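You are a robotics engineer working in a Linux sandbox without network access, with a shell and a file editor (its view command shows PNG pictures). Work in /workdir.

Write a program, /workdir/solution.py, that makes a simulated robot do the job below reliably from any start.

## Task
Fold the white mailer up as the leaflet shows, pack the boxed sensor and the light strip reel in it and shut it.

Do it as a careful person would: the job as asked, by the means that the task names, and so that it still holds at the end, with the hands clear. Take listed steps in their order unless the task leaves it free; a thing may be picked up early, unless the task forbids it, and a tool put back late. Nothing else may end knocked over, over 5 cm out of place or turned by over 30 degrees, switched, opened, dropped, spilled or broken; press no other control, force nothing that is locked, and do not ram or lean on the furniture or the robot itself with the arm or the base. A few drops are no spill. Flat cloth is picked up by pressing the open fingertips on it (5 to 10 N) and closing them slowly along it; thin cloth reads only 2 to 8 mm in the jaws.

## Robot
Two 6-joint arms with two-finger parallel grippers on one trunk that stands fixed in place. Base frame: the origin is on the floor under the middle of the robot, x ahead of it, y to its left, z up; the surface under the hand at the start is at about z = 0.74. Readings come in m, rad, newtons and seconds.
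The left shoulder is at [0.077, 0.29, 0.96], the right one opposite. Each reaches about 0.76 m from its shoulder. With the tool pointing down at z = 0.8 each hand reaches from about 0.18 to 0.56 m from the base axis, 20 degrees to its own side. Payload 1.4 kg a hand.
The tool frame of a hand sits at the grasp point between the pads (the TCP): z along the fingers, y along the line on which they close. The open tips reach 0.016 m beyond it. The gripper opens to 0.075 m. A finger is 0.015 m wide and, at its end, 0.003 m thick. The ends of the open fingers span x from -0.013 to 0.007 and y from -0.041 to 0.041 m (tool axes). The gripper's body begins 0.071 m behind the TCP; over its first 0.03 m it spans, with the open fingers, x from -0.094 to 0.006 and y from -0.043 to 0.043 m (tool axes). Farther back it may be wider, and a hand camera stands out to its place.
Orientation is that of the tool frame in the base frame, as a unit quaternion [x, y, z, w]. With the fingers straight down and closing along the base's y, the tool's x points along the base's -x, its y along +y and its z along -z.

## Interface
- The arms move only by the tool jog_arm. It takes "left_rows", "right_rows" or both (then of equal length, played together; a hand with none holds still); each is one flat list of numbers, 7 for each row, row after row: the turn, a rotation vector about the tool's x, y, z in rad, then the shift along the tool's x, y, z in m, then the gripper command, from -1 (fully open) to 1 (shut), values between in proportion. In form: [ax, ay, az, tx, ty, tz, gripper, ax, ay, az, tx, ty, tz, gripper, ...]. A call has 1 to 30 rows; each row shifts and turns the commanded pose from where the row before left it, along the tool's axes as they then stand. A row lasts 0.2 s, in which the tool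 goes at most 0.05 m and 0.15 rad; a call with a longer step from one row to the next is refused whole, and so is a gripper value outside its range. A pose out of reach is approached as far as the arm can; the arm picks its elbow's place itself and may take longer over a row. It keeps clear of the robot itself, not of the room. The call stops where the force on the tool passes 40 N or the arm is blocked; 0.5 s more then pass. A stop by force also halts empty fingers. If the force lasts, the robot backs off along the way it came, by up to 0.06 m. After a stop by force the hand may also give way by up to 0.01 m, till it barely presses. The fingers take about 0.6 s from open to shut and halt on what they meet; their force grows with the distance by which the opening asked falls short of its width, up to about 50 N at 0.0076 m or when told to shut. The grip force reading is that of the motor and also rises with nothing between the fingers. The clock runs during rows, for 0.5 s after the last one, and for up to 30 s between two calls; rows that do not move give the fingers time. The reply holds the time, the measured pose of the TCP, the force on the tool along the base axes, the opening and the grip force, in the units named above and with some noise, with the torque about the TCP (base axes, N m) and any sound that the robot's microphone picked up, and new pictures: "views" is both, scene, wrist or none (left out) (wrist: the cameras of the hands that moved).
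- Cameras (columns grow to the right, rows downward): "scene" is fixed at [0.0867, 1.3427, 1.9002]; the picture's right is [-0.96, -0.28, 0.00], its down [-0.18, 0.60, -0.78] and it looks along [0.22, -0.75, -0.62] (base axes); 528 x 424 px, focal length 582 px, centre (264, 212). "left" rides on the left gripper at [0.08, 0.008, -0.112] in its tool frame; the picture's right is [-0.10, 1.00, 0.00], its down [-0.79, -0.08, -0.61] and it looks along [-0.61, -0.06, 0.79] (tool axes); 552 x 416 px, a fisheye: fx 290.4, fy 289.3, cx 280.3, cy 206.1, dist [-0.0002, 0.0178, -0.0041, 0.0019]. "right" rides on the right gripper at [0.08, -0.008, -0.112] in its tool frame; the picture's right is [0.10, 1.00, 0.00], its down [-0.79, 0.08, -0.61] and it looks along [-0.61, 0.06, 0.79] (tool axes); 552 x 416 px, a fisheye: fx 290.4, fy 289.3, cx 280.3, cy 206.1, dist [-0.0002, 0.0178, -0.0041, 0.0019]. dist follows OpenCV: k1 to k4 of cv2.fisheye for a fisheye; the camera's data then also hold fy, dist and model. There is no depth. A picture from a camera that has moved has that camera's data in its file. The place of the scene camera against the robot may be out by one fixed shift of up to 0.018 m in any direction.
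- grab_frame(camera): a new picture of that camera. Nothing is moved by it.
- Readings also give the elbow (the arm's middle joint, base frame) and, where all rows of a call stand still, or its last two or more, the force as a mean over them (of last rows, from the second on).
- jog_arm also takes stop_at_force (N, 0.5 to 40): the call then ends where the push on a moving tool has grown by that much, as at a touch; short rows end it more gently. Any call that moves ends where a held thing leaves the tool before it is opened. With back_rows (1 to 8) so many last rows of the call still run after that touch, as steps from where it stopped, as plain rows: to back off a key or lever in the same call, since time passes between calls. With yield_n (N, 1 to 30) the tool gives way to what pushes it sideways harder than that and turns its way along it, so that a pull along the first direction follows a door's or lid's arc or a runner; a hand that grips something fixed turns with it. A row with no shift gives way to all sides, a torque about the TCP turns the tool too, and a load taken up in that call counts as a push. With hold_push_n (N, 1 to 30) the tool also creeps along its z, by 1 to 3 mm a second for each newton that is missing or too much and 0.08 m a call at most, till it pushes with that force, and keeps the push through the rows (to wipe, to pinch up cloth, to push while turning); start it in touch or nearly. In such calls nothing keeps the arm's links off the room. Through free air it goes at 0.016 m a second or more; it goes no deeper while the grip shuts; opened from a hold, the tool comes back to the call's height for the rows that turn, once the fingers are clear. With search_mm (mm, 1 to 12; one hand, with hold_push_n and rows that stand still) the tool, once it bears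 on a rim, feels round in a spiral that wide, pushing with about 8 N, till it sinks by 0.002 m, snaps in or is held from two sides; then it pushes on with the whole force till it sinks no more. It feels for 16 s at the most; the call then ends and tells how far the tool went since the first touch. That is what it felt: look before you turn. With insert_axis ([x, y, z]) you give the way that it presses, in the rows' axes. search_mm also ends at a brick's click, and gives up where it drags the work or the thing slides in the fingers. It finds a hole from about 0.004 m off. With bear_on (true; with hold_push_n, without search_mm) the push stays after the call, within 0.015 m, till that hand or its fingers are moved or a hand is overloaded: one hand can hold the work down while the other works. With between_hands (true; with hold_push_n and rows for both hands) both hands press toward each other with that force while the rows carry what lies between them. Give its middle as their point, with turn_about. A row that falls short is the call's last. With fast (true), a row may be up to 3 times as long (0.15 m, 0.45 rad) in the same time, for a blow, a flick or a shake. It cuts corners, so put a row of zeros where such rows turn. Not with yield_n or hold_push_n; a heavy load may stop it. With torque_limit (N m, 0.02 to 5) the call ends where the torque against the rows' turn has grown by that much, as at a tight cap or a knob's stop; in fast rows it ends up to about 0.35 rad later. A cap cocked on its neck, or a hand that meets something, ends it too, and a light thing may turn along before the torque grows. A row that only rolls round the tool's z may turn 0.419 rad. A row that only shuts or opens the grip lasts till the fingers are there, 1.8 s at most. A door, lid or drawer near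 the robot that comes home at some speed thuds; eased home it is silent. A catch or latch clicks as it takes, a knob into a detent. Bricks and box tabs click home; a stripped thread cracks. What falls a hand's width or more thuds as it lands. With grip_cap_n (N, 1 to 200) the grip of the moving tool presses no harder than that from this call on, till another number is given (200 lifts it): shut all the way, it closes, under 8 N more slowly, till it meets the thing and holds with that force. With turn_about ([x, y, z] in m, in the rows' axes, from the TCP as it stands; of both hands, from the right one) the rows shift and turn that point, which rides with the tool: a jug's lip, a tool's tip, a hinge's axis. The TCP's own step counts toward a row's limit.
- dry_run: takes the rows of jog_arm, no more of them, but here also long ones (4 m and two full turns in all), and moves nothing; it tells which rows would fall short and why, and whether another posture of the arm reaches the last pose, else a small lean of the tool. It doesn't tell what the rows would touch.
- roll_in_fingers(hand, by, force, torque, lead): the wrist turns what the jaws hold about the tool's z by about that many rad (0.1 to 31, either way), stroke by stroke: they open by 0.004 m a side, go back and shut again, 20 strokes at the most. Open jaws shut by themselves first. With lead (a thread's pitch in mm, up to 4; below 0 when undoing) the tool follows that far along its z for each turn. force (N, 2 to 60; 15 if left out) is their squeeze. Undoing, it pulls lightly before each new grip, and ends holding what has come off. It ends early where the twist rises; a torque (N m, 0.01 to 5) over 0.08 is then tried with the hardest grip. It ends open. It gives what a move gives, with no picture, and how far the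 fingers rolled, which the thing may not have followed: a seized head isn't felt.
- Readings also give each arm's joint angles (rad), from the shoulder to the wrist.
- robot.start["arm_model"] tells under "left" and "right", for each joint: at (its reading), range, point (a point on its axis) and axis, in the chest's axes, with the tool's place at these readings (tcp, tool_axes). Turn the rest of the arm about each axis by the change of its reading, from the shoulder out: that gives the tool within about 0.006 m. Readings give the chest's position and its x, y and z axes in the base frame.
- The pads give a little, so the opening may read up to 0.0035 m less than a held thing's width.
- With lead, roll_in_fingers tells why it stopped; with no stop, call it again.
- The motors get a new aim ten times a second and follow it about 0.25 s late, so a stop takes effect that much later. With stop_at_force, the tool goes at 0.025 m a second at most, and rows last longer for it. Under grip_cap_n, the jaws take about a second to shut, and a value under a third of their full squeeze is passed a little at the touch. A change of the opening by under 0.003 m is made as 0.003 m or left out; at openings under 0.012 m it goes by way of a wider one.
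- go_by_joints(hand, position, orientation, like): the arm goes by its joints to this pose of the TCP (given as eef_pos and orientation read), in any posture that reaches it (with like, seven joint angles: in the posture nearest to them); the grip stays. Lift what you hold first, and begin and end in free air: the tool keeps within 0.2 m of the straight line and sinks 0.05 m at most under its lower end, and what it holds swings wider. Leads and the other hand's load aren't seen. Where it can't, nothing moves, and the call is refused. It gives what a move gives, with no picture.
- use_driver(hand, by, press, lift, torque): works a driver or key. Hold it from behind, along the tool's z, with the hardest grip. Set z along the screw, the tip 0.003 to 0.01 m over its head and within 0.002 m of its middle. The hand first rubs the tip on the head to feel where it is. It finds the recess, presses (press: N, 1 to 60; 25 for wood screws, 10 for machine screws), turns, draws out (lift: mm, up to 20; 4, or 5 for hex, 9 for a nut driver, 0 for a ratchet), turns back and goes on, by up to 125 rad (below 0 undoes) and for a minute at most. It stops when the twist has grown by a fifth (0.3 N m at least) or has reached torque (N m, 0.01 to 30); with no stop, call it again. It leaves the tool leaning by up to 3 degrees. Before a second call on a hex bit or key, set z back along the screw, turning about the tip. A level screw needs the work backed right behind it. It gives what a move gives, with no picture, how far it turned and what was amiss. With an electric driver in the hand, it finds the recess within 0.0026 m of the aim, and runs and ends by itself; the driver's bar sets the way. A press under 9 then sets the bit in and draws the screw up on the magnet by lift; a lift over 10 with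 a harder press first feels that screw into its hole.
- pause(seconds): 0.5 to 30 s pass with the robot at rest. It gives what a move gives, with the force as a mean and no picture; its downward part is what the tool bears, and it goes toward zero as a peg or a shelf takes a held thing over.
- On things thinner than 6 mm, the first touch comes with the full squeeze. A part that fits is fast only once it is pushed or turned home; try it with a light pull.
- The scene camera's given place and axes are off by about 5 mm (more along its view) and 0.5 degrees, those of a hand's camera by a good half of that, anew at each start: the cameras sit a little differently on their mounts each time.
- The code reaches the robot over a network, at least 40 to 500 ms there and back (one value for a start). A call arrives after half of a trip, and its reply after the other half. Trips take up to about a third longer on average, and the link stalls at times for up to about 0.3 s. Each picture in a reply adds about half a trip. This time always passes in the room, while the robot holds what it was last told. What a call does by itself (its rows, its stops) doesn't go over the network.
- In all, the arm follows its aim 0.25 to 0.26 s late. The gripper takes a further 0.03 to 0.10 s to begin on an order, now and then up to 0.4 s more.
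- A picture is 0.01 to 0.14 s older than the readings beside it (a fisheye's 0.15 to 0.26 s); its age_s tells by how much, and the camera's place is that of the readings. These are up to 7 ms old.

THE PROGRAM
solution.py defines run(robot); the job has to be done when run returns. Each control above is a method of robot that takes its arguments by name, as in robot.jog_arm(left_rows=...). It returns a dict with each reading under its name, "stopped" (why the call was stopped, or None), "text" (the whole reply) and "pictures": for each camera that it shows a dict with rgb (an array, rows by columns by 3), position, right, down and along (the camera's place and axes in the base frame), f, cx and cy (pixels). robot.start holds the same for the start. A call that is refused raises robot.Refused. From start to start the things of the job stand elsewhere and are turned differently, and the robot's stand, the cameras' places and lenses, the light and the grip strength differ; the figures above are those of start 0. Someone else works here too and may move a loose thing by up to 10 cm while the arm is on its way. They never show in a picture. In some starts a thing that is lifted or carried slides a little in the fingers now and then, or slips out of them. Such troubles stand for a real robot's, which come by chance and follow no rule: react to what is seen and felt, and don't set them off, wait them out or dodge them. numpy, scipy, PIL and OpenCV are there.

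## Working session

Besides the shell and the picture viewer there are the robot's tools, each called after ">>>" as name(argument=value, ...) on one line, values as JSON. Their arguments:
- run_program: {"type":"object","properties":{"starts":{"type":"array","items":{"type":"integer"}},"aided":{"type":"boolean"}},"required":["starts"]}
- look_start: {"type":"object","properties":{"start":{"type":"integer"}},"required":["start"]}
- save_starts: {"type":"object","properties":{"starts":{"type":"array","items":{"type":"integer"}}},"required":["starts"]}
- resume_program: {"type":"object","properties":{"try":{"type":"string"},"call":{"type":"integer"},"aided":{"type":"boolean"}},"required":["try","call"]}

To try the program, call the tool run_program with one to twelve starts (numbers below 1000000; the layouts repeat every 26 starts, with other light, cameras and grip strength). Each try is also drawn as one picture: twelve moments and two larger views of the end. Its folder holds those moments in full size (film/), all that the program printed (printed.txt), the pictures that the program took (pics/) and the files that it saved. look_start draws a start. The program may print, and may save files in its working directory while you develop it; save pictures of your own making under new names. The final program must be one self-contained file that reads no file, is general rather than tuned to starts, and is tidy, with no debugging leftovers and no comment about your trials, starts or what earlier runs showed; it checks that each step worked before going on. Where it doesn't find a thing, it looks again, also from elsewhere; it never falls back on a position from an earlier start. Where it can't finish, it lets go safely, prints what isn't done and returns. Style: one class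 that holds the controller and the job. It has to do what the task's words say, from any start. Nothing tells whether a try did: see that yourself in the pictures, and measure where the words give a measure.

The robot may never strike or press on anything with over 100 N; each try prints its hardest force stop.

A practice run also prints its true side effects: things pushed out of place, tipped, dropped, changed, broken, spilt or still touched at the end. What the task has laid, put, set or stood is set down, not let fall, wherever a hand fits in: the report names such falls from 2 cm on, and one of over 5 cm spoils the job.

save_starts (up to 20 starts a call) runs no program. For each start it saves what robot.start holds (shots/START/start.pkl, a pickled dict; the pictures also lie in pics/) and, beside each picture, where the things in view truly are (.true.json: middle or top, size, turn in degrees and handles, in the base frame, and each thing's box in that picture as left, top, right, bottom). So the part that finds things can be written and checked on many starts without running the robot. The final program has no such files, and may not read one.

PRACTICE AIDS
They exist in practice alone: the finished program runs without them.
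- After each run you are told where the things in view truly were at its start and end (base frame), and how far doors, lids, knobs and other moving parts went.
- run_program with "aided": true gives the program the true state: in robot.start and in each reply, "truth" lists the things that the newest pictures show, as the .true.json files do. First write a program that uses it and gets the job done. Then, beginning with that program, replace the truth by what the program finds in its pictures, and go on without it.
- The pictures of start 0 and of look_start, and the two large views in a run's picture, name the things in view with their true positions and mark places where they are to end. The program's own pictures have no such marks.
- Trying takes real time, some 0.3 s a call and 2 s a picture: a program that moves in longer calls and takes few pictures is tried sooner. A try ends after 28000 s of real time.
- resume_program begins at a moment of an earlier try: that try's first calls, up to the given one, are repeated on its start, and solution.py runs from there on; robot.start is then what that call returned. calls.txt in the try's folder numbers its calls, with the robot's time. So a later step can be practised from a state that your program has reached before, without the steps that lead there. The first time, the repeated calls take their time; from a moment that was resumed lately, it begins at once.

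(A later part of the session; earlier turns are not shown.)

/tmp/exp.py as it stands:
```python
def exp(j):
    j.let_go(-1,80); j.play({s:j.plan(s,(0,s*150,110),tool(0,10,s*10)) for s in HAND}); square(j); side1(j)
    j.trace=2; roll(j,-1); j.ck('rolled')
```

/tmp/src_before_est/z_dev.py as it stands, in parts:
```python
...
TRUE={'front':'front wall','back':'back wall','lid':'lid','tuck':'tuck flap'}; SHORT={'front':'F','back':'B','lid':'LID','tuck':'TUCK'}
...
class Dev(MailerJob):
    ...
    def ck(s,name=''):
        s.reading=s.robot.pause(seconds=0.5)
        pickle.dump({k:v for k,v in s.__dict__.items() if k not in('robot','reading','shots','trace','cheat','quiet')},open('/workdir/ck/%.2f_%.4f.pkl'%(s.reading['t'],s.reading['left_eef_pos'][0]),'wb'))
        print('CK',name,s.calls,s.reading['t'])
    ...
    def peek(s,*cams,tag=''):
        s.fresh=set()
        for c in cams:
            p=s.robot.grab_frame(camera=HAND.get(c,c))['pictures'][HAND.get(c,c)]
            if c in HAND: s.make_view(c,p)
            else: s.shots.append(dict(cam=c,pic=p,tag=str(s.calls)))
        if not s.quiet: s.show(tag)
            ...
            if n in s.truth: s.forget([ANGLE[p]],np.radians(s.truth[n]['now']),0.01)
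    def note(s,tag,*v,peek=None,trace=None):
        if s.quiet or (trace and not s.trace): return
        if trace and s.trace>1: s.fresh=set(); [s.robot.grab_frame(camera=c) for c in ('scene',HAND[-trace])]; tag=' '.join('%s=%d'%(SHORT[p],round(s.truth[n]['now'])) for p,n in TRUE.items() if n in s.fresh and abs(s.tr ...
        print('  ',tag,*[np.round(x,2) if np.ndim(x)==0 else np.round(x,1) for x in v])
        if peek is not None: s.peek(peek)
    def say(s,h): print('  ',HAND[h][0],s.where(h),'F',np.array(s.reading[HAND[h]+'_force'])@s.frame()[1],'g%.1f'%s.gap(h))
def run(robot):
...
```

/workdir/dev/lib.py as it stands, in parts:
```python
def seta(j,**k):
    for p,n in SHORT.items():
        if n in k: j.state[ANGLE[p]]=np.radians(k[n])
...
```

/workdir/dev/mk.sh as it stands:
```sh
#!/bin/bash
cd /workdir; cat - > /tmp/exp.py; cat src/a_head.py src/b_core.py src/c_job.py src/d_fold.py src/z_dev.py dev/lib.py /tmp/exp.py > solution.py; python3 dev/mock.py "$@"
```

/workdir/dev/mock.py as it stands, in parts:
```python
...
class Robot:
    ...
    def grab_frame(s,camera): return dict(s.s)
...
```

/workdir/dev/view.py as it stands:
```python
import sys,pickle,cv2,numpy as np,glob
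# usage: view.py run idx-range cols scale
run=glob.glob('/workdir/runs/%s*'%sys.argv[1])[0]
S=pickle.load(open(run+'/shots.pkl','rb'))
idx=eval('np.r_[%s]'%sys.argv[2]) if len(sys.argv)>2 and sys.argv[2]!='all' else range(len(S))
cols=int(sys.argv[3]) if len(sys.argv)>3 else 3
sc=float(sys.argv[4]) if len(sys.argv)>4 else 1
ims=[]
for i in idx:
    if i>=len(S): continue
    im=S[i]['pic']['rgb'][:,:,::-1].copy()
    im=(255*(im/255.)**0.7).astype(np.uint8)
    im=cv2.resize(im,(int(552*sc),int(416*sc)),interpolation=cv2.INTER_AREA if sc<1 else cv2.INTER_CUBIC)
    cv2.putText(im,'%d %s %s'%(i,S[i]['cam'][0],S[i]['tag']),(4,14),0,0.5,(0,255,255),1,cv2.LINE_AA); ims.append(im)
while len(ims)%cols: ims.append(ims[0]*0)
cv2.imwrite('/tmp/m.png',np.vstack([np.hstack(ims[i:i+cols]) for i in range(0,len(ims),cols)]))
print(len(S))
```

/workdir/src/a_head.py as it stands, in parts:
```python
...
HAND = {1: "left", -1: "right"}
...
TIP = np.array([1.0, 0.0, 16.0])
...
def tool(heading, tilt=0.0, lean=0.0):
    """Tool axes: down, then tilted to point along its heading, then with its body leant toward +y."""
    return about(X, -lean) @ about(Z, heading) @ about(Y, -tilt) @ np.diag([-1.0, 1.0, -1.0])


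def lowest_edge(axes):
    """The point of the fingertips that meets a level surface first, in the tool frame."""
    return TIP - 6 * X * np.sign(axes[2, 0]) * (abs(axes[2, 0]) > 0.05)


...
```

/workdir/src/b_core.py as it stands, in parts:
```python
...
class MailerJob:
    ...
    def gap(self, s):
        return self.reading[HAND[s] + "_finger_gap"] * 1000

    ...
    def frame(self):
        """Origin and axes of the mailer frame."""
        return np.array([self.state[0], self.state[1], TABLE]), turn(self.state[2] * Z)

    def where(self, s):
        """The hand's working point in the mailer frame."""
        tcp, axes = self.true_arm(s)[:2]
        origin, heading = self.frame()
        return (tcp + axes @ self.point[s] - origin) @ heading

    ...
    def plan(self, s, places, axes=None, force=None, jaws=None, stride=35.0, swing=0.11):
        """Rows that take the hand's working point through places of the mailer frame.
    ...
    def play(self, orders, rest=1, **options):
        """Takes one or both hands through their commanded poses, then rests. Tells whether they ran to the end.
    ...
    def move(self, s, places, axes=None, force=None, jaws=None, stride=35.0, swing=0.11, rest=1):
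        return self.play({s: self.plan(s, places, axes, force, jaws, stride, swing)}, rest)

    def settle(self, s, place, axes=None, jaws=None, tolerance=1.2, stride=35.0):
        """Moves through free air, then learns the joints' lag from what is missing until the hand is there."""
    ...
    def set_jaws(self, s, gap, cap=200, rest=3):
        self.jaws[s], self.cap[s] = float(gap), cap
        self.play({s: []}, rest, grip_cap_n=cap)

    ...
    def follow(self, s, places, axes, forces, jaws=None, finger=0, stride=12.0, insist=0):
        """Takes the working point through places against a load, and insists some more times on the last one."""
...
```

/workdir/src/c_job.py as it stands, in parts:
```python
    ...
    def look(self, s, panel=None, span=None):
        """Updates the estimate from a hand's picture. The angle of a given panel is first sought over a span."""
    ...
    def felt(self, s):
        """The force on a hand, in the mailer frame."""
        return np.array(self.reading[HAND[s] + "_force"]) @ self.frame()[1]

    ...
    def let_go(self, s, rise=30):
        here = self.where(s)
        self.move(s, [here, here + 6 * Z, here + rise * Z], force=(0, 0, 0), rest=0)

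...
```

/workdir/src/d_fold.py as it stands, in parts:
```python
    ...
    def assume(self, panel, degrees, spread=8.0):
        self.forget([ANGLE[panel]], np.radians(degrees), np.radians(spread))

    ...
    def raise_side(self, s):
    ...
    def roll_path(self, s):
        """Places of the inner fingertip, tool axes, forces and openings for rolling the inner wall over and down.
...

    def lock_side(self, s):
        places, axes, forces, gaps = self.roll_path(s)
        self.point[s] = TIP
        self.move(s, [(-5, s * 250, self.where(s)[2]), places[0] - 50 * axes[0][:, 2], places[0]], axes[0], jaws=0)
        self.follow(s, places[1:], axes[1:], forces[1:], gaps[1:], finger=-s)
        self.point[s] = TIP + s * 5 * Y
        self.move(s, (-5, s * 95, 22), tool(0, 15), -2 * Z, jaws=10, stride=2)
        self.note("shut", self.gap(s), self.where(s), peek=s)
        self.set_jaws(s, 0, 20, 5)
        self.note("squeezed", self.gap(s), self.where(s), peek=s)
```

```bash
cd /workdir; dev/mk.sh ck509.4 <<E
def exp(j):
    s=-1
    for g,lean,y in ((24,8,84),(16,3,87),(11,0,87)):
        j.point[s]=TIP-s*g/2*Y; j.move(s,(-5,s*(y-3),24),tool(0,15,s*lean),-2*Z,jaws=g,stride=2); j.say(s); j.peek(1,-1)
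    j.set_jaws(s,0,20,6); j.say(s); j.peek(1,-1)
    j.set_jaws(s,30,200,4); j.say(s); j.peek(1,-1)
E
```

```text
4: r Rw=3 LID=4 Rfe=4
mock t=8
```

>>> resume_program(try="070_start11", call=412, aided=true)

```text
start 11: the program ran to its end; ended at 519 s after 15 calls; force stops 0; side effects: kit mailer left back ear is still touched; kit mailer right inner is still touched; picture: runs/071_start11/film.png
truly, at the start (base frame, m): white mailer middle [0.413, 0.002, 0.741], turned -74.0 degrees; boxed sensor middle [0.352, 0.436, 0.749], turned -175.0 degrees; white mailer inside top [0.417, 0.003, 0.743], turned -74.0 degrees; light strip reel middle [0.461, -0.386, 0.748], turned -156.0 degrees; white mailer right front ear middle [0.36, -0.132, 0.741], turned to -0.0 degrees (shut 90.0, open 0.0); white mailer right outer wall middle [0.447, -0.118, 0.741], turned to -0.0 degrees (shut 90.0, open 0.0); white mailer right wall top middle [0.456, -0.152, 0.741], turned to 0.0 degrees (shut 90.0, open 0.0); white mailer right inner wall middle [0.465, -0.185, 0.741], turned to 0.0 degrees (shut 90.0, open 0.0); white mailer left inner wall middle [0.361, 0.189, 0.741], turned to 0.0 degrees (shut 90.0, open 0.0); white mailer left wall top middle [0.37, 0.156, 0.741], turned to 0.0 degrees (shut 90.0, open 0.0); white mailer front wall middle [0.329, -0.021, 0.741], turned to 0.0 degrees (shut 90.0, open 0.0); white mailer left outer wall middle [0.379, 0.123, 0.741], turned to -0.0 degrees (shut 90.0, open 0.0); white mailer left front ear middle [0.299, 0.09, 0.741], turned to -0.0 degrees (shut 90.0, open 0.0); white mailer left back ear middle [0.466, 0.136, 0.741], turned to 0.0 degrees (shut 90.0, open 0.0); white mailer right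 back ear middle [0.527, -0.085, 0.741], turned to 0.0 degrees (shut 90.0, open 0.0); white mailer back wall middle [0.498, 0.026, 0.741], turned to -0.0 degrees (shut 90.0, open 0.0)
truly, at the end (base frame, m): white mailer middle [0.395, -0.002, 0.741], turned -95.0 degrees; boxed sensor middle [0.352, 0.436, 0.749], turned -175.0 degrees; white mailer inside top [0.399, -0.003, 0.743], turned -95.0 degrees; light strip reel middle [0.461, -0.386, 0.748], turned -156.0 degrees; white mailer right outer wall middle [0.387, -0.096, 0.773], turned to 88.9 degrees (shut 90.0, open 0.0); white mailer right inner wall middle [0.388, -0.082, 0.777], turned to 95.7 degrees (shut 90.0, open 0.0); white mailer right front ear middle [0.354, -0.089, 0.773], turned to 89.4 degrees (shut 90.0, open 0.0); white mailer right wall top middle [0.387, -0.093, 0.806], turned to 69.3 degrees (shut 90.0, open 0.0); white mailer left back ear middle [0.438, 0.081, 0.774], turned to 96.5 degrees (shut 90.0, open 0.0); white mailer right back ear middle [0.422, -0.095, 0.774], turned to 89.3 degrees (shut 90.0, open 0.0); white mailer left front ear middle [0.37, 0.092, 0.773], turned to 85.6 degrees (shut 90.0, open 0.0); white mailer left outer wall middle [0.407, 0.122, 0.742], turned to 0.8 degrees (shut 90.0, open 0.0); white mailer left lid wing middle [0.472, 0.096, 0.859], turned to 6.7 degrees (shut 90.0, open 0.0); white mailer left wall top middle [0.41, 0.157, 0.742], turned to 1.0 degrees (shut 90.0, open 0.0); white mailer back wall middle [0.455, -0.008, 0.773], turned to 83.4 degrees (shut 90.0, open 0.0); white mailer front wall middle [0.337, 0.003, 0.773], turned to 86.4 degrees (shut 90.0, open 0.0)
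truly, parts that move: white mailer right front ear turns from 90 (shut) to 0 (open) degrees: -0 at the start, -0 to 90.1 on the way, 89.4 at the end; white mailer right outer wall turns from 90 (shut) to 0 (open) degrees: -0 at the start, -0.1 to 90.4 on the way, 88.9 at the end; white mailer right wall top turns from 90 (shut) to 0 (open) degrees: 0 at the start, 0 to 85.9 on the way, 69.3 at the end; white mailer right inner wall turns from 90 (shut) to 0 (open) degrees: 0 at the start, 0 to 109.8 on the way, 95.7 at the end; white mailer left inner wall turns from 90 (shut) to 0 (open) degrees: 0 at the start, 0 to 19.5 on the way, 19.5 at the end; white mailer left wall top turns from 90 (shut) to 0 (open) degrees: 0 at the start, 0 to 1.1 on the way, 1 at the end; white mailer front wall turns from 90 (shut) to 0 (open) degrees: 0 at the start, 0 to 90.2 on the way, 86.4 at the end; white mailer left outer wall turns from 90 (shut) to 0 (open) degrees: -0 at the start, -0 to 1 on the way, 0.8 at the end
   r [ -4.9 -71.3  28.7] F [-2.4  0.9  3.1] g23.9
  #1  F=88 B=83 Lfe=86 Lbe=96 Lo=1 Lt=1 Lw=7 Rfe=89 Rbe=89 Ro=89 Rt=86 Ri=75 | 393 1 -3.9 d [ 2.4 -4. ] -1.1 
   r [ -5.8 -76.5  27.7] F [-1.5 -0.   1.1] g17.8
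  #3  F=88 B=83 Lfe=86 Lbe=96 Lo=1 Lt=1 Lw=7 Rfe=89 Rbe=89 Ro=89 Rt=84 Ri=83 | 393 1 -3.9 d [ 2.4 -4. ] -1.1 
   r [ -6.  -80.6  28.4] F [-1.4 -2.3  3.5] g12.4
  #5  F=88 B=83 Lfe=86 Lbe=96 Lo=1 Lt=1 Lw=7 Rfe=90 Rbe=90 Ro=90 Rt=70 Ri=104 | 393 1 -3.9 d [ 2.4 -3. ] -1.1 
   r [ -6.2 -82.3  28.3] F [-0.6 -1.5  2.8] g8.8
  #7  F=86 B=83 Lfe=86 Lbe=96 Lo=1 Lt=1 Lw=7 Rfe=90 Rbe=90 Ro=90 Rt=70 Ri=110 | 393 1 -3.9 d [ 2.4 -3. ] -1.1 
   r [ -6.6 -81.9  27.2] F [-2.1 -1.3  1.3] g29.9
  #9  F=86 B=83 Lfe=86 Lbe=96 Lo=1 Lt=1 Lw=7 Rfe=89 Rbe=89 Ro=89 Rt=69 Ri=96 | 393 1 -3.9 d [ 2.4 -3. ] -1.1
```

```bash
cd /workdir; python3 - <<'E'
import json
for c in ('scene','left','right'):
  for t in json.load(open('start0/pics/000_%s.true.json'%c) if 0 else open('shots/11/pics/000_%s.true.json'%c))['things']:
    if 'right' in t['name'] and c=='right' or t['name'] in('white mailer',) and c=='right': print({k:v for k,v in t.items() if k!='box'})
E
dev/mk.sh ck509.4 <<E
def exp(j):
    s=-1
    def sh(): j.fresh=set(); j.robot.grab_frame(camera='left'); j.robot.grab_frame(camera='right'); print('  ',[j.truth[TRUE[p,-1]]['now'] for p in ('outer','top','inner','front ear','back ear')],j.where(s),j.felt(s),'%.1f'%j.gap(s),j.reading['right_finger_force'])
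    for g,lean,y in ((24,8,84),(18,2,87)):
        j.point[s]=TIP-s*g/2*Y; j.move(s,(-5,s*(y-3),14),tool(0,15,s*lean),-2*Z,jaws=g,stride=2); sh()
    for cap in (5,7,10,14,20,30,50):
        j.set_jaws(s,0,cap,5); sh()
    j.point[s]=TIP; p=j.where(s)
    for lean in (-8,8,0):
        j.move(s,p,tool(0,15,s*lean),-15*Z,rest=3); sh()
    j.move(s,p,tool(0,15),-30*Z,rest=3); sh()
    j.move(s,p,tool(0,15),-2*Z,rest=3)
    j.set_jaws(s,30,200,4); sh()
E
```

```text
{'name': 'white mailer', 'centre': [0.413, 0.002, 0.741], 'size': [0.186, 0.113, 0.003], 'yaw': -74.0, 'tilt': 0, 'foot_top_z': [0.74, 0.743]}
{'name': 'white mailer right front ear', 'centre': [0.36, -0.132, 0.741], 'handles': [[0.369, -0.15, 0.741]], 'moves': 'turns', 'axis': [-0.96, -0.27, 0.0], 'pivot': [0.352, -0.108, 0.741], 'now': -0.0, 'shut_open': [90.0, 0.0]}
{'name': 'white mailer right outer wall', 'centre': [0.447, -0.118, 0.741], 'moves': 'turns', 'axis': [-0.96, -0.27, 0.0], 'pivot': [0.438, -0.088, 0.741], 'now': -0.0, 'shut_open': [90.0, 0.0]}
{'name': 'white mailer right wall top', 'centre': [0.456, -0.152, 0.741], 'moves': 'turns', 'axis': [-0.96, -0.27, 0.0], 'pivot': [0.455, -0.148, 0.741], 'now': 0.0, 'shut_open': [90.0, 0.0]}
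{'name': 'white mailer right inner wall', 'centre': [0.465, -0.185, 0.741], 'handles': [[0.471, -0.207, 0.741]], 'moves': 'turns', 'axis': [-0.96, -0.27, 0.0], 'pivot': [0.457, -0.155, 0.741], 'now': 0.0, 'shut_open': [90.0, 0.0]}
{'name': 'white mailer right back ear', 'centre': [0.527, -0.085, 0.741], 'handles': [[0.529, -0.105, 0.741]], 'moves': 'turns', 'axis': [-0.96, -0.27, 0.0], 'pivot': [0.523, -0.061, 0.741], 'now': 0.0, 'shut_open': [90.0, 0.0]}
5: r Rw=2 LID=3 Ri=5
10: r Rw=3 Rfe=1 LID=2 Rbe=1 Ri=6
11: r Rw=3 Rfe=1 LID=3 Rbe=1
12: r Rw=3 Rfe=1 LID=3 Rbe=1
mock t=26
```

>>> resume_program(try="070_start11", call=412, aided=true)

```text
start 11: the program ran to its end; ended at 538 s after 43 calls; force stops 0; side effects: kit mailer left back ear is still touched; picture: runs/072_start11/film.png
truly, at the start (base frame, m): white mailer middle [0.413, 0.002, 0.741], turned -74.0 degrees; boxed sensor middle [0.352, 0.436, 0.749], turned -175.0 degrees; white mailer inside top [0.417, 0.003, 0.743], turned -74.0 degrees; light strip reel middle [0.461, -0.386, 0.748], turned -156.0 degrees; white mailer right front ear middle [0.36, -0.132, 0.741], turned to -0.0 degrees (shut 90.0, open 0.0); white mailer right outer wall middle [0.447, -0.118, 0.741], turned to -0.0 degrees (shut 90.0, open 0.0); white mailer right wall top middle [0.456, -0.152, 0.741], turned to 0.0 degrees (shut 90.0, open 0.0); white mailer right inner wall middle [0.465, -0.185, 0.741], turned to 0.0 degrees (shut 90.0, open 0.0); white mailer left inner wall middle [0.361, 0.189, 0.741], turned to 0.0 degrees (shut 90.0, open 0.0); white mailer left wall top middle [0.37, 0.156, 0.741], turned to 0.0 degrees (shut 90.0, open 0.0); white mailer front wall middle [0.329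, -0.021, 0.741], turned to 0.0 degrees (shut 90.0, open 0.0); white mailer left outer wall middle [0.379, 0.123, 0.741], turned to -0.0 degrees (shut 90.0, open 0.0); white mailer left front ear middle [0.299, 0.09, 0.741], turned to -0.0 degrees (shut 90.0, open 0.0); white mailer left back ear middle [0.466, 0.136, 0.741], turned to 0.0 degrees (shut 90.0, open 0.0); white mailer right back ear middle [0.527, -0.085, 0.741], turned to 0.0 degrees (shut 90.0, open 0.0); white mailer back wall middle [0.498, 0.026, 0.741], turned to -0.0 degrees (shut 90.0, open 0.0)
truly, at the end (base frame, m): white mailer middle [0.394, -0.008, 0.741], turned -95.0 degrees; boxed sensor middle [0.352, 0.436, 0.749], turned -175.0 degrees; white mailer inside top [0.398, -0.008, 0.743], turned -95.0 degrees; light strip reel middle [0.461, -0.386, 0.748], turned -156.0 degrees; white mailer right outer wall middle [0.385, -0.101, 0.773], turned to 89.7 degrees (shut 90.0, open 0.0); white mailer right front ear middle [0.352, -0.094, 0.773], turned to 89.5 degrees (shut 90.0, open 0.0); white mailer right inner wall middle [0.386, -0.094, 0.775], turned to 105.2 degrees (shut 90.0, open 0.0); white mailer left back ear middle [0.437, 0.076, 0.774], turned to 95.5 degrees (shut 90.0, open 0.0); white mailer right wall top middle [0.385, -0.098, 0.806], turned to 73.9 degrees (shut 90.0, open 0.0); white mailer left front ear middle [0.37, 0.087, 0.773], turned to 85.6 degrees (shut 90.0, open 0.0); white mailer right back ear middle [0.42, -0.101, 0.774], turned to 89.5 degrees (shut 90.0, open 0.0); white mailer left outer wall middle [0.406, 0.116, 0.742], turned to 0.7 degrees (shut 90.0, open 0.0); white mailer left lid wing middle [0.472, 0.09, 0.859], turned to 6.7 degrees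 (shut 90.0, open 0.0); white mailer left wall top middle [0.409, 0.151, 0.742], turned to 1.0 degrees (shut 90.0, open 0.0); white mailer back wall middle [0.454, -0.014, 0.773], turned to 83.1 degrees (shut 90.0, open 0.0); white mailer front wall middle [0.336, -0.002, 0.773], turned to 86.8 degrees (shut 90.0, open 0.0)
truly, parts that move: white mailer right front ear turns from 90 (shut) to 0 (open) degrees: -0 at the start, -0 to 89.9 on the way, 89.5 at the end; white mailer right outer wall turns from 90 (shut) to 0 (open) degrees: -0 at the start, -0 to 90.4 on the way, 89.7 at the end; white mailer right wall top turns from 90 (shut) to 0 (open) degrees: 0 at the start, 0 to 86.1 on the way, 73.9 at the end; white mailer right inner wall turns from 90 (shut) to 0 (open) degrees: 0 at the start, 0 to 109.6 on the way, 105.2 at the end; white mailer left inner wall turns from 90 (shut) to 0 (open) degrees: 0 at the start, 0 to 19.5 on the way, 19.5 at the end; white mailer left wall top turns from 90 (shut) to 0 (open) degrees: 0 at the start, 0 to 1 on the way, 1 at the end; white mailer front wall turns from 90 (shut) to 0 (open) degrees: 0 at the start, 0 to 87.6 on the way, 86.8 at the end; white mailer left outer wall turns from 90 (shut) to 0 (open) degrees: -0 at the start, -0 to 0.8 on the way, 0.7 at the end
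   [89.0, 86.1, 79.6, 89.4, 89.3] [ -4.2 -72.9  20. ] [-2.5  0.8  3. ] 24.8 0.6
   [89.0, 83.4, 83.5, 89.4, 89.3] [ -4.4 -74.8  20. ] [-0.9 -0.8  2. ] 19.6 10.7
   [89.6, 70.2, 105.1, 89.5, 89.5] [ -4.2 -78.2  19.2] [-1.  -2.2  5.4] 13.3 13.0
   [89.6, 70.1, 105.5, 89.5, 89.5] [ -4.3 -78.7  19.1] [-1.6 -1.5  2.7] 12.2 8.2
   [89.6, 70.0, 105.8, 89.5, 89.5] [ -4.3 -78.7  19.1] [-2.1 -1.2  2.6] 12.2 8.0
   [89.9, 69.4, 109.3, 89.5, 89.5] [ -4.2 -79.7  19. ] [-1.3 -0.8  3.1] 10.1 9.4
   [89.9, 70.4, 109.6, 89.5, 89.5] [ -4.5 -79.8  19. ] [0.6 0.6 3.5] 8.8 27.8
   [89.9, 70.5, 109.6, 89.5, 89.5] [ -4.5 -79.8  19. ] [0.4 0.7 2.8] 8.8 27.8
   [89.9, 70.7, 109.5, 89.5, 89.5] [ -4.3 -80.5  18.9] [0.4 2.2 2.5] 8.6 50.7
   !! 440 ['stopped in row 5 (right hand): the arm was blocked; the commanded pose is now the measured one']
   [90.4, 74.3, 106.0, 89.9, 90.0] [ -2.7 -83.5  19.3] [-1.5 -4.6  3.9] 9.4 55.0
   [89.8, 71.0, 109.0, 89.5, 89.5] [ -8.6 -96.4  17.1] [ 5.4  8.2 11.5] 9.4 54.5
   [90.4, 73.5, 106.7, 89.9, 90.0] [ -8.7 -94.7  17.2] [-0.7 -3.1 15.3] 8.6 50.6
   [90.4, 74.1, 106.2, 89.9, 90.0] [-13.6 -98.   12.3] [-0.6 -2.4 26.3] 8.6 50.8
   [89.7, 73.9, 105.2, 89.5, 89.5] [-10.6 -93.3  13.3] [-0.7 -1.4  0.7] 29.5 0.0
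```

```bash
cd /workdir; cat >> dev/lib.py <<'E'
def sh(j,s,tag=''):
    j.fresh=set(); j.robot.grab_frame(camera='left'); j.robot.grab_frame(camera='right'); print('  ',tag,[j.truth[TRUE[p,s]]['now'] for p in ('outer','top','inner')],j.where(s),j.felt(s),'%.1f'%j.gap(s),j.reading[HAND[s]+'_finger_force'])
E
dev/mk.sh ck509.4 <<E
def exp(j):
    s=-1
    for g,lean,y in ((24,8,84),(18,2,87)):
        j.point[s]=TIP-s*g/2*Y; j.move(s,(-5,s*(y-3),14),tool(0,15,s*lean),-2*Z,jaws=g,stride=2)
    j.set_jaws(s,0,30,5); sh(j,s)
    j.point[s]=TIP; p=j.where(s)
    for f in (15,25,32):
        j.move(s,p,None,-f*Z,rest=2); sh(j,s,f)
    j.move(s,p,None,-2*Z,rest=2)
    j.set_jaws(s,30,200,4); sh(j,s,'open')
    seta(j,Ro=90,Rt=75,Ri=105)
    j.move(s,(p[0],p[1],90),force=(0,0,0)); j.ck('caught'); j.look(s); j.move(s,(-5,-88,80),tool(0,15),jaws=0); j.look(s)
    j.point[s]=lowest_edge(tool(0,15)); j.settle(s,(-5,-88,74)); j.move(s,(-5,-88,68),stride=3)
    for f in (8,15,22,30):
        j.move(s,(-5,-88,68),None,-f*Z,rest=2); sh(j,s,f)
    j.let_go(s,40); sh(j,s)
E
```

```text
4: r Rw=2 LID=3 Ri=5
8: r Rw=3 Rfe=1 LID=3 Rbe=2
9: r Rw=3 Rfe=1 LID=3 Rbe=2
13: r LID=5 Rw=5
15: r Rw=5 LID=5
16:let_go r Rw=5 LID=5
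mock t=24
```

>>> resume_program(try="070_start11", call=412, aided=true)

```text
start 11: the program ran to its end; ended at 540 s after 43 calls; force stops 0; side effects: kit mailer left back ear is still touched; picture: runs/073_start11/film.png
truly, at the start (base frame, m): white mailer middle [0.413, 0.002, 0.741], turned -74.0 degrees; boxed sensor middle [0.352, 0.436, 0.749], turned -175.0 degrees; white mailer inside top [0.417, 0.003, 0.743], turned -74.0 degrees; light strip reel middle [0.461, -0.386, 0.748], turned -156.0 degrees; white mailer right front ear middle [0.36, -0.132, 0.741], turned to -0.0 degrees (shut 90.0, open 0.0); white mailer right outer wall middle [0.447, -0.118, 0.741], turned to -0.0 degrees (shut 90.0, open 0.0); white mailer right wall top middle [0.456, -0.152, 0.741], turned to 0.0 degrees (shut 90.0, open 0.0); white mailer right inner wall middle [0.465, -0.185, 0.741], turned to 0.0 degrees (shut 90.0, open 0.0); white mailer left inner wall middle [0.361, 0.189, 0.741], turned to 0.0 degrees (shut 90.0, open 0.0); white mailer left wall top middle [0.37, 0.156, 0.741], turned to 0.0 degrees (shut 90.0, open 0.0); white mailer front wall middle [0.329, -0.021, 0.741], turned to 0.0 degrees (shut 90.0, open 0.0); white mailer left outer wall middle [0.379, 0.123, 0.741], turned to -0.0 degrees (shut 90.0, open 0.0); white mailer left front ear middle [0.299, 0.09, 0.741], turned to -0.0 degrees (shut 90.0, open 0.0); white mailer left back ear middle [0.466, 0.136, 0.741], turned to 0.0 degrees (shut 90.0, open 0.0); white mailer right back ear middle [0.527, -0.085, 0.741], turned to 0.0 degrees (shut 90.0, open 0.0); white mailer back wall middle [0.498, 0.026, 0.741], turned to -0.0 degrees (shut 90.0, open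 0.0)
truly, at the end (base frame, m): white mailer middle [0.396, -0.003, 0.744], turned -95.0 degrees; boxed sensor middle [0.352, 0.436, 0.749], turned -175.0 degrees; white mailer inside top [0.4, -0.004, 0.745], turned -95.0 degrees; light strip reel middle [0.461, -0.386, 0.748], turned -156.0 degrees; white mailer left back ear middle [0.438, 0.081, 0.774], turned to 96.3 degrees (shut 90.0, open 0.0); white mailer left front ear middle [0.373, 0.091, 0.776], turned to 85.6 degrees (shut 90.0, open 0.0); white mailer right wall top middle [0.391, -0.093, 0.807], turned to 89.3 degrees (shut 90.0, open 0.0); white mailer left outer wall middle [0.407, 0.121, 0.744], turned to 0.7 degrees (shut 90.0, open 0.0); white mailer right lid wing middle [0.455, -0.114, 0.859], turned to 0.0 degrees (shut 90.0, open 0.0); white mailer right inner wall middle [0.39, -0.089, 0.776], turned to 90.0 degrees (shut 90.0, open 0.0); white mailer right outer wall middle [0.389, -0.096, 0.776], turned to 89.5 degrees (shut 90.0, open 0.0); white mailer left lid wing middle [0.471, 0.096, 0.859], turned to 6.7 degrees (shut 90.0, open 0.0); white mailer left wall top middle [0.41, 0.156, 0.745], turned to 1.0 degrees (shut 90.0, open 0.0); white mailer right front ear middle [0.357, -0.09, 0.776], turned to 89.5 degrees (shut 90.0, open 0.0); white mailer back wall middle [0.455, -0.009, 0.773], turned to 87.0 degrees (shut 90.0, open 0.0); white mailer right back ear middle [0.422, -0.096, 0.774], turned to 89.5 degrees (shut 90.0, open 0.0)
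truly, parts that move: white mailer right front ear turns from 90 (shut) to 0 (open) degrees: -0 at the start, -0 to 89.5 on the way, 89.5 at the end; white mailer right outer wall turns from 90 (shut) to 0 (open) degrees: -0 at the start, -0 to 89.9 on the way, 89.5 at the end; white mailer right wall top turns from 90 (shut) to 0 (open) degrees: 0 at the start, 0 to 90.3 on the way, 89.3 at the end; white mailer right inner wall turns from 90 (shut) to 0 (open) degrees: 0 at the start, 0 to 108.2 on the way, 90 at the end; white mailer left inner wall turns from 90 (shut) to 0 (open) degrees: 0 at the start, 0 to 0 on the way, 0 at the end; white mailer left wall top turns from 90 (shut) to 0 (open) degrees: 0 at the start, 0 to 1 on the way, 1 at the end; white mailer front wall turns from 90 (shut) to 0 (open) degrees: 0 at the start, 0 to 87.6 on the way, 87.1 at the end; white mailer left outer wall turns from 90 (shut) to 0 (open) degrees: -0 at the start, -0 to 0.8 on the way, 0.7 at the end
    [89.9, 72.0, 108.2] [ -4.4 -79.5  19.8] [0.  0.  1.5] 8.8 36.5
   15 [89.9, 72.3, 107.8] [ -6.5 -89.9  18.2] [0.  0.8 5.3] 8.8 35.4
   25 [89.8, 72.4, 107.7] [ -7.7 -91.1  17.5] [ 2.4  1.3 14.7] 8.8 35.6
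   32 [89.8, 72.7, 107.4] [ -9.9 -93.3  15.9] [ 1.5  2.1 22. ] 8.6 35.3
   open [89.8, 72.9, 106.2] [ -4.4 -88.7  19.1] [-0.9 -0.7 -0.1] 29.7 0.1
CK caught 432 525.4
  #0 look F=87(88) B=84(82) Lfe=86(86) Lbe=96(96) Lo=1(1) Lt=1(1) Lw=7(7) Rfe=90(85) Rbe=90(78) Ro=90(89) Rt=73(75) Ri=106(105) | 397 1 -4.5 d [-0.6 -4.2] -0.5 
  #1 look F=87(87) B=84(84) Lfe=86(86) Lbe=96(96) Lo=1(1) Lt=1(1) Lw=7(7) Rfe=90(90) Rbe=90(90) Ro=90(90) Rt=73(73) Ri=106(106) | 396 1 -4.6 d [-0.1 -3.6] -0.4 
   !! 441 ['heard: click, click']
   8 [89.6, 80.4, 98.8] [ -6.4 -89.3  65.6] [1.8 0.1 8.9] 0.0 43.7
   15 [89.6, 84.5, 95.2] [ -6.2 -90.2  64.4] [-0.   0.4 16.1] 0.0 43.9
   22 [89.6, 89.1, 91.3] [ -7.6 -90.9  62.5] [-0.4  0.5 21.8] 0.0 43.7
   30 [89.7, 90.3, 90.1] [ -9.6 -94.   57.8] [ 0.   1.1 28.4] 0.0 44.3
    [89.5, 89.3, 90.0] [ -3.3 -89.  102.5] [-0.6 -0.6 -0.5] 0.0 44.1
```

```bash
cd /workdir; python3 - <<'E'
s=open('src/d_fold.py').read()
a=s.index("    def lock_side(self")
s=s[:a]+'''    def roll_side(self, s):
        places, axes, forces, gaps = self.roll_path(s)
        self.point[s] = TIP
        self.move(s, [(-5, s * 250, self.where(s)[2]), places[0] - 50 * axes[0][:, 2], places[0]], axes[0], jaws=0)
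        self.follow(s, places[1:], axes[1:], forces[1:], gaps[1:], finger=-s)
        for gap, lean, y in (24, 8, 81), (18, 2, 84):
            self.point[s] = TIP - s * gap / 2 * Y
            self.move(s, (-5, s * y, 14), tool(0, 15, s * lean), -2 * Z, jaws=gap, stride=2, rest=0)
        self.set_jaws(s, 0, 35, 5)
        self.note("squeezed", self.gap(s), self.where(s), side=s)
        self.point[s] = TIP
        place = self.where(s)
        self.move(s, place, tool(0, 15, -s * 6), -12 * Z, swing=0.05, rest=2)
        self.note("leant", self.gap(s), self.where(s), side=s)
        self.move(s, place, force=-2 * Z)
        self.set_jaws(s, 26, rest=3)
        self.note("open", self.gap(s), self.where(s), side=s)
        for name, degrees in ("outer", 90), ("top", 73), ("inner", 106), ("front ear", 90), ("back ear", 90):
            self.assume((name, s), degrees, 1)
        self.move(s, [(-5, s * 90, 25), (-5, s * 90, 90)], tool(0, 15), (0, 0, 0))

    def click_side(self, s):
        axes = tool(0, 15)
        self.point[s] = lowest_edge(axes)
        self.settle(s, (-5, s * 88, 75), axes, 0)
        self.move(s, (-5, s * 88, 68), stride=3, rest=0)
        self.move(s, [(-5, s * 88, 67)] * 3, force=np.outer([-6, -13, -20], Z), rest=2)
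        self.note("pressed", self.where(s), side=s)
        self.let_go(s, 20)
        self.assume(("top", s), 89, 1)
        self.assume(("inner", s), 90, 1)

    def hold_by_wall(self, s):
        self.point[s] = TIP
        self.move(s, (-5, s * 90, 85), tool(0, 15), jaws=34)
        self.settle(s, (-5, s * 90, 35), tolerance=2)
        self.set_jaws(s, 0, 35, 5)
        self.move(s, self.where(s), force=-8 * Z)
'''
open('src/d_fold.py','w').write(s)
s=open('src/z_dev.py').read()
s=s.replace("peek=None,trace=None):\n","peek=None,trace=None,side=None):\n")
s=s.replace("        if peek is not None: s.peek(peek)","        if peek is not None: s.peek(peek)\n        if side and s.trace>=0: s.robot.grab_frame(camera=HAND[side]); print('      ',[s.truth[TRUE[p,side]]['now'] for p in ('outer','top','inner')] if s.truth else '')")
open('src/z_dev.py','w').write(s)
E
dev/mk.sh ck525.4 <<E
def exp(j):
    j.look(-1); j.click_side(-1); j.hold_by_wall(-1)
    j.move(1,j.where(1),force=(0,0,0)); j.set_jaws(1,30); j.move(1,j.where(1)-70*j.frame()[1].T@j.aim[1][1][:,2]); seta(j,Lbe=75)
    j.move(1,(-5,240,100),tool(0,15,45)); j.look(1); j.raise_side(1); j.look(1); j.ck('raised2')
    j.roll_side(1); j.look(1); j.click_side(1)
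    j.move(-1,j.where(-1),force=(0,0,0)); j.set_jaws(-1,34); j.move(-1,(-5,-90,100))
    j.point={1:TIP,-1:TIP}; j.play({s:j.plan(s,(-70,s*150,190),tool(0,25,s*10),jaws=75) for s in HAND},rest=2); j.look(1); j.look(-1); j.peek('scene'); j.ck('tray')
E
```

```text
2:click_side r LID=5 Rw=5
2:click_side/let_go r Rw=5 LID=5
2:hold_by_wall r Rw=6 LID=6 Rt=1 Ri=4
4:raise_side/shovel l Li=1
5:roll_side l Li=0 Lw=0 Lt=3 LID=2 Lbe=1 Lfe=1
5:click_side l LID=5 Lw=3
5:click_side/let_go l Lw=3 LID=5
6: r Rt=1 Ri=4
mock t=78
```

>>> resume_program(try="073_start11", call=432, aided=true)

```text
start 11: the program ran to its end; ended at 618 s after 81 calls; force stops 0; side effects: none; picture: runs/074_start11/film.png
truly, at the start (base frame, m): white mailer middle [0.413, 0.002, 0.741], turned -74.0 degrees; boxed sensor middle [0.352, 0.436, 0.749], turned -175.0 degrees; white mailer inside top [0.417, 0.003, 0.743], turned -74.0 degrees; light strip reel middle [0.461, -0.386, 0.748], turned -156.0 degrees; white mailer right front ear middle [0.36, -0.132, 0.741], turned to -0.0 degrees (shut 90.0, open 0.0); white mailer right outer wall middle [0.447, -0.118, 0.741], turned to -0.0 degrees (shut 90.0, open 0.0); white mailer right wall top middle [0.456, -0.152, 0.741], turned to 0.0 degrees (shut 90.0, open 0.0); white mailer right inner wall middle [0.465, -0.185, 0.741], turned to 0.0 degrees (shut 90.0, open 0.0); white mailer left inner wall middle [0.361, 0.189, 0.741], turned to 0.0 degrees (shut 90.0, open 0.0); white mailer left wall top middle [0.37, 0.156, 0.741], turned to 0.0 degrees (shut 90.0, open 0.0); white mailer front wall middle [0.329, -0.021, 0.741], turned to 0.0 degrees (shut 90.0, open 0.0); white mailer left outer wall middle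 [0.379, 0.123, 0.741], turned to -0.0 degrees (shut 90.0, open 0.0); white mailer left front ear middle [0.299, 0.09, 0.741], turned to -0.0 degrees (shut 90.0, open 0.0); white mailer left back ear middle [0.466, 0.136, 0.741], turned to 0.0 degrees (shut 90.0, open 0.0); white mailer right back ear middle [0.527, -0.085, 0.741], turned to 0.0 degrees (shut 90.0, open 0.0); white mailer back wall middle [0.498, 0.026, 0.741], turned to -0.0 degrees (shut 90.0, open 0.0)
truly, at the end (base frame, m): white mailer middle [0.405, -0.011, 0.741], turned -96.0 degrees; boxed sensor middle [0.352, 0.436, 0.749], turned -175.0 degrees; white mailer inside top [0.409, -0.011, 0.743], turned -96.0 degrees; light strip reel middle [0.461, -0.386, 0.748], turned -156.0 degrees; white mailer left lid wing middle [0.481, 0.085, 0.86], turned to 26.1 degrees (shut 90.0, open 0.0); white mailer right wall top middle [0.396, -0.101, 0.805], turned to 84.4 degrees (shut 90.0, open 0.0); white mailer left wall top middle [0.414, 0.079, 0.804], turned to 93.0 degrees (shut 90.0, open 0.0); white mailer right lid wing middle [0.469, -0.123, 0.857], turned to -0.5 degrees (shut 90.0, open 0.0); white mailer right front ear middle [0.364, -0.097, 0.772], turned to 89.5 degrees (shut 90.0, open 0.0); white mailer right outer wall middle [0.396, -0.104, 0.773], turned to 89.6 degrees (shut 90.0, open 0.0); white mailer right inner wall middle [0.396, -0.097, 0.774], turned to 94.9 degrees (shut 90.0, open 0.0); white mailer left outer wall middle [0.414, 0.082, 0.773], turned to 89.6 degrees (shut 90.0, open 0.0); white mailer left inner wall middle [0.414, 0.075, 0.773], turned to 86.4 degrees (shut 90.0, open 0.0); white mailer tuck flap middle [0.506, -0.021, 0.935], turned to -0.0 degrees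 (shut 90.0, open 0.0); white mailer lid middle [0.48, -0.019, 0.857], turned to -17.2 degrees (shut 90.0, open 0.0); white mailer front wall middle [0.348, -0.005, 0.773], turned to 88.9 degrees (shut 90.0, open 0.0)
truly, parts that move: white mailer right front ear turns from 90 (shut) to 0 (open) degrees: -0 at the start, -0 to 90 on the way, 89.5 at the end; white mailer right outer wall turns from 90 (shut) to 0 (open) degrees: -0 at the start, -0 to 90.4 on the way, 89.6 at the end; white mailer right wall top turns from 90 (shut) to 0 (open) degrees: 0 at the start, 0 to 87.2 on the way, 84.4 at the end; white mailer right inner wall turns from 90 (shut) to 0 (open) degrees: 0 at the start, 0 to 108.2 on the way, 94.9 at the end; white mailer left inner wall turns from 90 (shut) to 0 (open) degrees: 0 at the start, 0 to 106.2 on the way, 86.4 at the end; white mailer left wall top turns from 90 (shut) to 0 (open) degrees: 0 at the start, -0.3 to 98.3 on the way, 93 at the end; white mailer front wall turns from 90 (shut) to 0 (open) degrees: 0 at the start, 0 to 88.9 on the way, 88.9 at the end; white mailer left outer wall turns from 90 (shut) to 0 (open) degrees: -0 at the start, -0 to 90.4 on the way, 89.6 at the end
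  #0 look F=87(88) B=84(82) Lfe=86(86) Lbe=96(96) Lo=1(1) Lt=1(1) Lw=7(7) Rfe=90(86) Rbe=90(78) Ro=90(89) Rt=73(75) Ri=106(105) | 396 1 -4.5 d [-0.5 -4.3] -0.5 
   !! 439 ['heard: click, click']
   pressed [ -6.1 -88.1  63.6]
       [89.7, 87.2, 93.3]
  #1 look F=88(88) B=87(84) LID=-1(0) Lt=1(1) Li=20(19) Rfe=90(90) Rbe=90(90) Ro=90(90) Rt=86(89) Ri=95(90) | 397 -3 -5.5 d [ 0.6 -1.4] 0.5 tilt 3
   land 0.7 [0.4 1.3 8.8] 1.07
   hover [ -6.6 234.3   0.5] [ 1.3  0.6 -1.2]
   peak
  #2  F=88 B=85 Lfe=89 Lbe=89 Lo=85 Lt=2 Li=19 Lw=7 Rfe=90 Rbe=90 Ro=90 Rt=86 Ri=95 | 397 -3 -5.5 d [ 0.6 -5.2] 1.5 tilt 1
  #3 look F=88(89) B=86(87) LID=-2(-1) Lt=1(1) Li=20(20) Lw=7(7) Rfe=90(90) Rbe=90(90) Ro=90(90) Rt=86(86) Ri=95(95) | 401 -4 -4.2 d [-1.5 -4.2] 0.2 tilt 1
CK raised2 474 574.5
   squeezed 22.0 [ 6.6 73.5 26. ]
       [89.1, 96.1, 65.7]
   leant 12.8 [ 4.5 86.1 22.9]
       [90.4, 74.0, 106.2]
   open 26.5 [-1.5 90.2 23. ]
       [89.6, 79.0, 100.2]
   !! 497 ['heard: click, click']
  #4 look F=88(89) B=88(87) Lfe=90(90) Lbe=90(90) Lo=90(89) Lt=80(73) Li=99(106) Lw=33(7) Rfe=90(90) Ro=90(91) Rt=86(86) Ri=95(95) | 410 -10 -7.0 d [-2.7 -2.4] 0.0 
   pressed [-5.4 87.9 62. ]
       [90.3, 94.2, 86.3]
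  #5 look F=89(89) B=89(87) Lfe=90(90) Lbe=90(90) Lo=90(90) Lt=93(89) Li=86(90) Lw=26(33) Rfe=90(90) Ro=90(91) Rt=84(86) Ri=95(95) | 409 -9 -5.5 d [-4.1 -2.3] -0.5 
  #6 look F=89(89) B=89(89) Lfe=90(90) Lbe=90(90) Lo=90(90) Lt=93(93) Li=86(86) Lw=26(26) Rfe=90(90) Ro=90(89) Rt=84(84) Ri=95(95) | 410 -7 -5.7 d [-5.1 -4. ] -0.3 
  #7  F=89 LID=-17 Lo=90 Lt=93 Li=86 Lw=26 Rfe=90 Ro=90 Rt=84 Ri=95 | 410 -7 -5.7 d [-5.1 -4. ] -0.3 
CK tray 513 617.6
```

```bash
cd /workdir; python3 dev/view.py 074 5,6,7 2 1.0; ls start0/pics; python3 - <<'E'
import pickle
S=pickle.load(open('/workdir/runs/074_start11/shots.pkl','rb'))
for k,t in S[-2]['truth'].items():
    if not any(w in k for w in('wall','ear')): print({a:b for a,b in t.items() if a!='box'})
E
```

```text
8
000_left.json
000_left.png
000_right.json
000_right.png
000_scene.json
000_scene.png
{'name': 'white mailer', 'centre': [0.405, -0.011, 0.741], 'size': [0.186, 0.113, 0.003], 'yaw': -96.0, 'tilt': 0, 'foot_top_z': [0.74, 0.743]}
{'name': 'boxed sensor', 'centre': [0.352, 0.436, 0.749], 'size': [0.08, 0.05, 0.019], 'yaw': -175.0, 'tilt': 0, 'foot_top_z': [0.74, 0.759]}
{'name': 'white mailer inside', 'top': [0.409, -0.011, 0.743], 'size': [0.142, 0.086], 'yaw': -96.0}
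{'name': 'light strip reel', 'centre': [0.461, -0.386, 0.748], 'size': [0.056, 0.056, 0.017], 'yaw': -156.0, 'tilt': 0, 'foot_top_z': [0.74, 0.757]}
{'name': 'white mailer left lid wing', 'centre': [0.481, 0.085, 0.86], 'handles': [[0.477, 0.106, 0.874]], 'moves': 'turns', 'axis': [0.31, -0.03, 0.95], 'pivot': [0.487, 0.063, 0.855], 'now': 26.1, 'shut_open': [90.0, 0.0]}
{'name': 'white mailer right lid wing', 'centre': [0.469, -0.123, 0.857], 'handles': [[0.471, -0.146, 0.868]], 'moves': 'turns', 'axis': [-0.31, 0.03, -0.95], 'pivot': [0.471, -0.1, 0.855], 'now': -0.5, 'shut_open': [90.0, 0.0]}
{'name': 'white mailer lid', 'centre': [0.48, -0.019, 0.857], 'moves': 'turns', 'axis': [-0.1, -0.99, 0.0], 'pivot': [0.463, -0.017, 0.804], 'now': -17.2, 'shut_open': [90.0, 0.0]}
{'name': 'white mailer tuck flap', 'centre': [0.506, -0.021, 0.935], 'handles': [[0.512, -0.022, 0.954]], 'moves': 'turns', 'axis': [-0.1, -0.99, 0.0], 'pivot': [0.497, -0.02, 0.909], 'now': -0.0, 'shut_open': [90.0, 0.0]}
```

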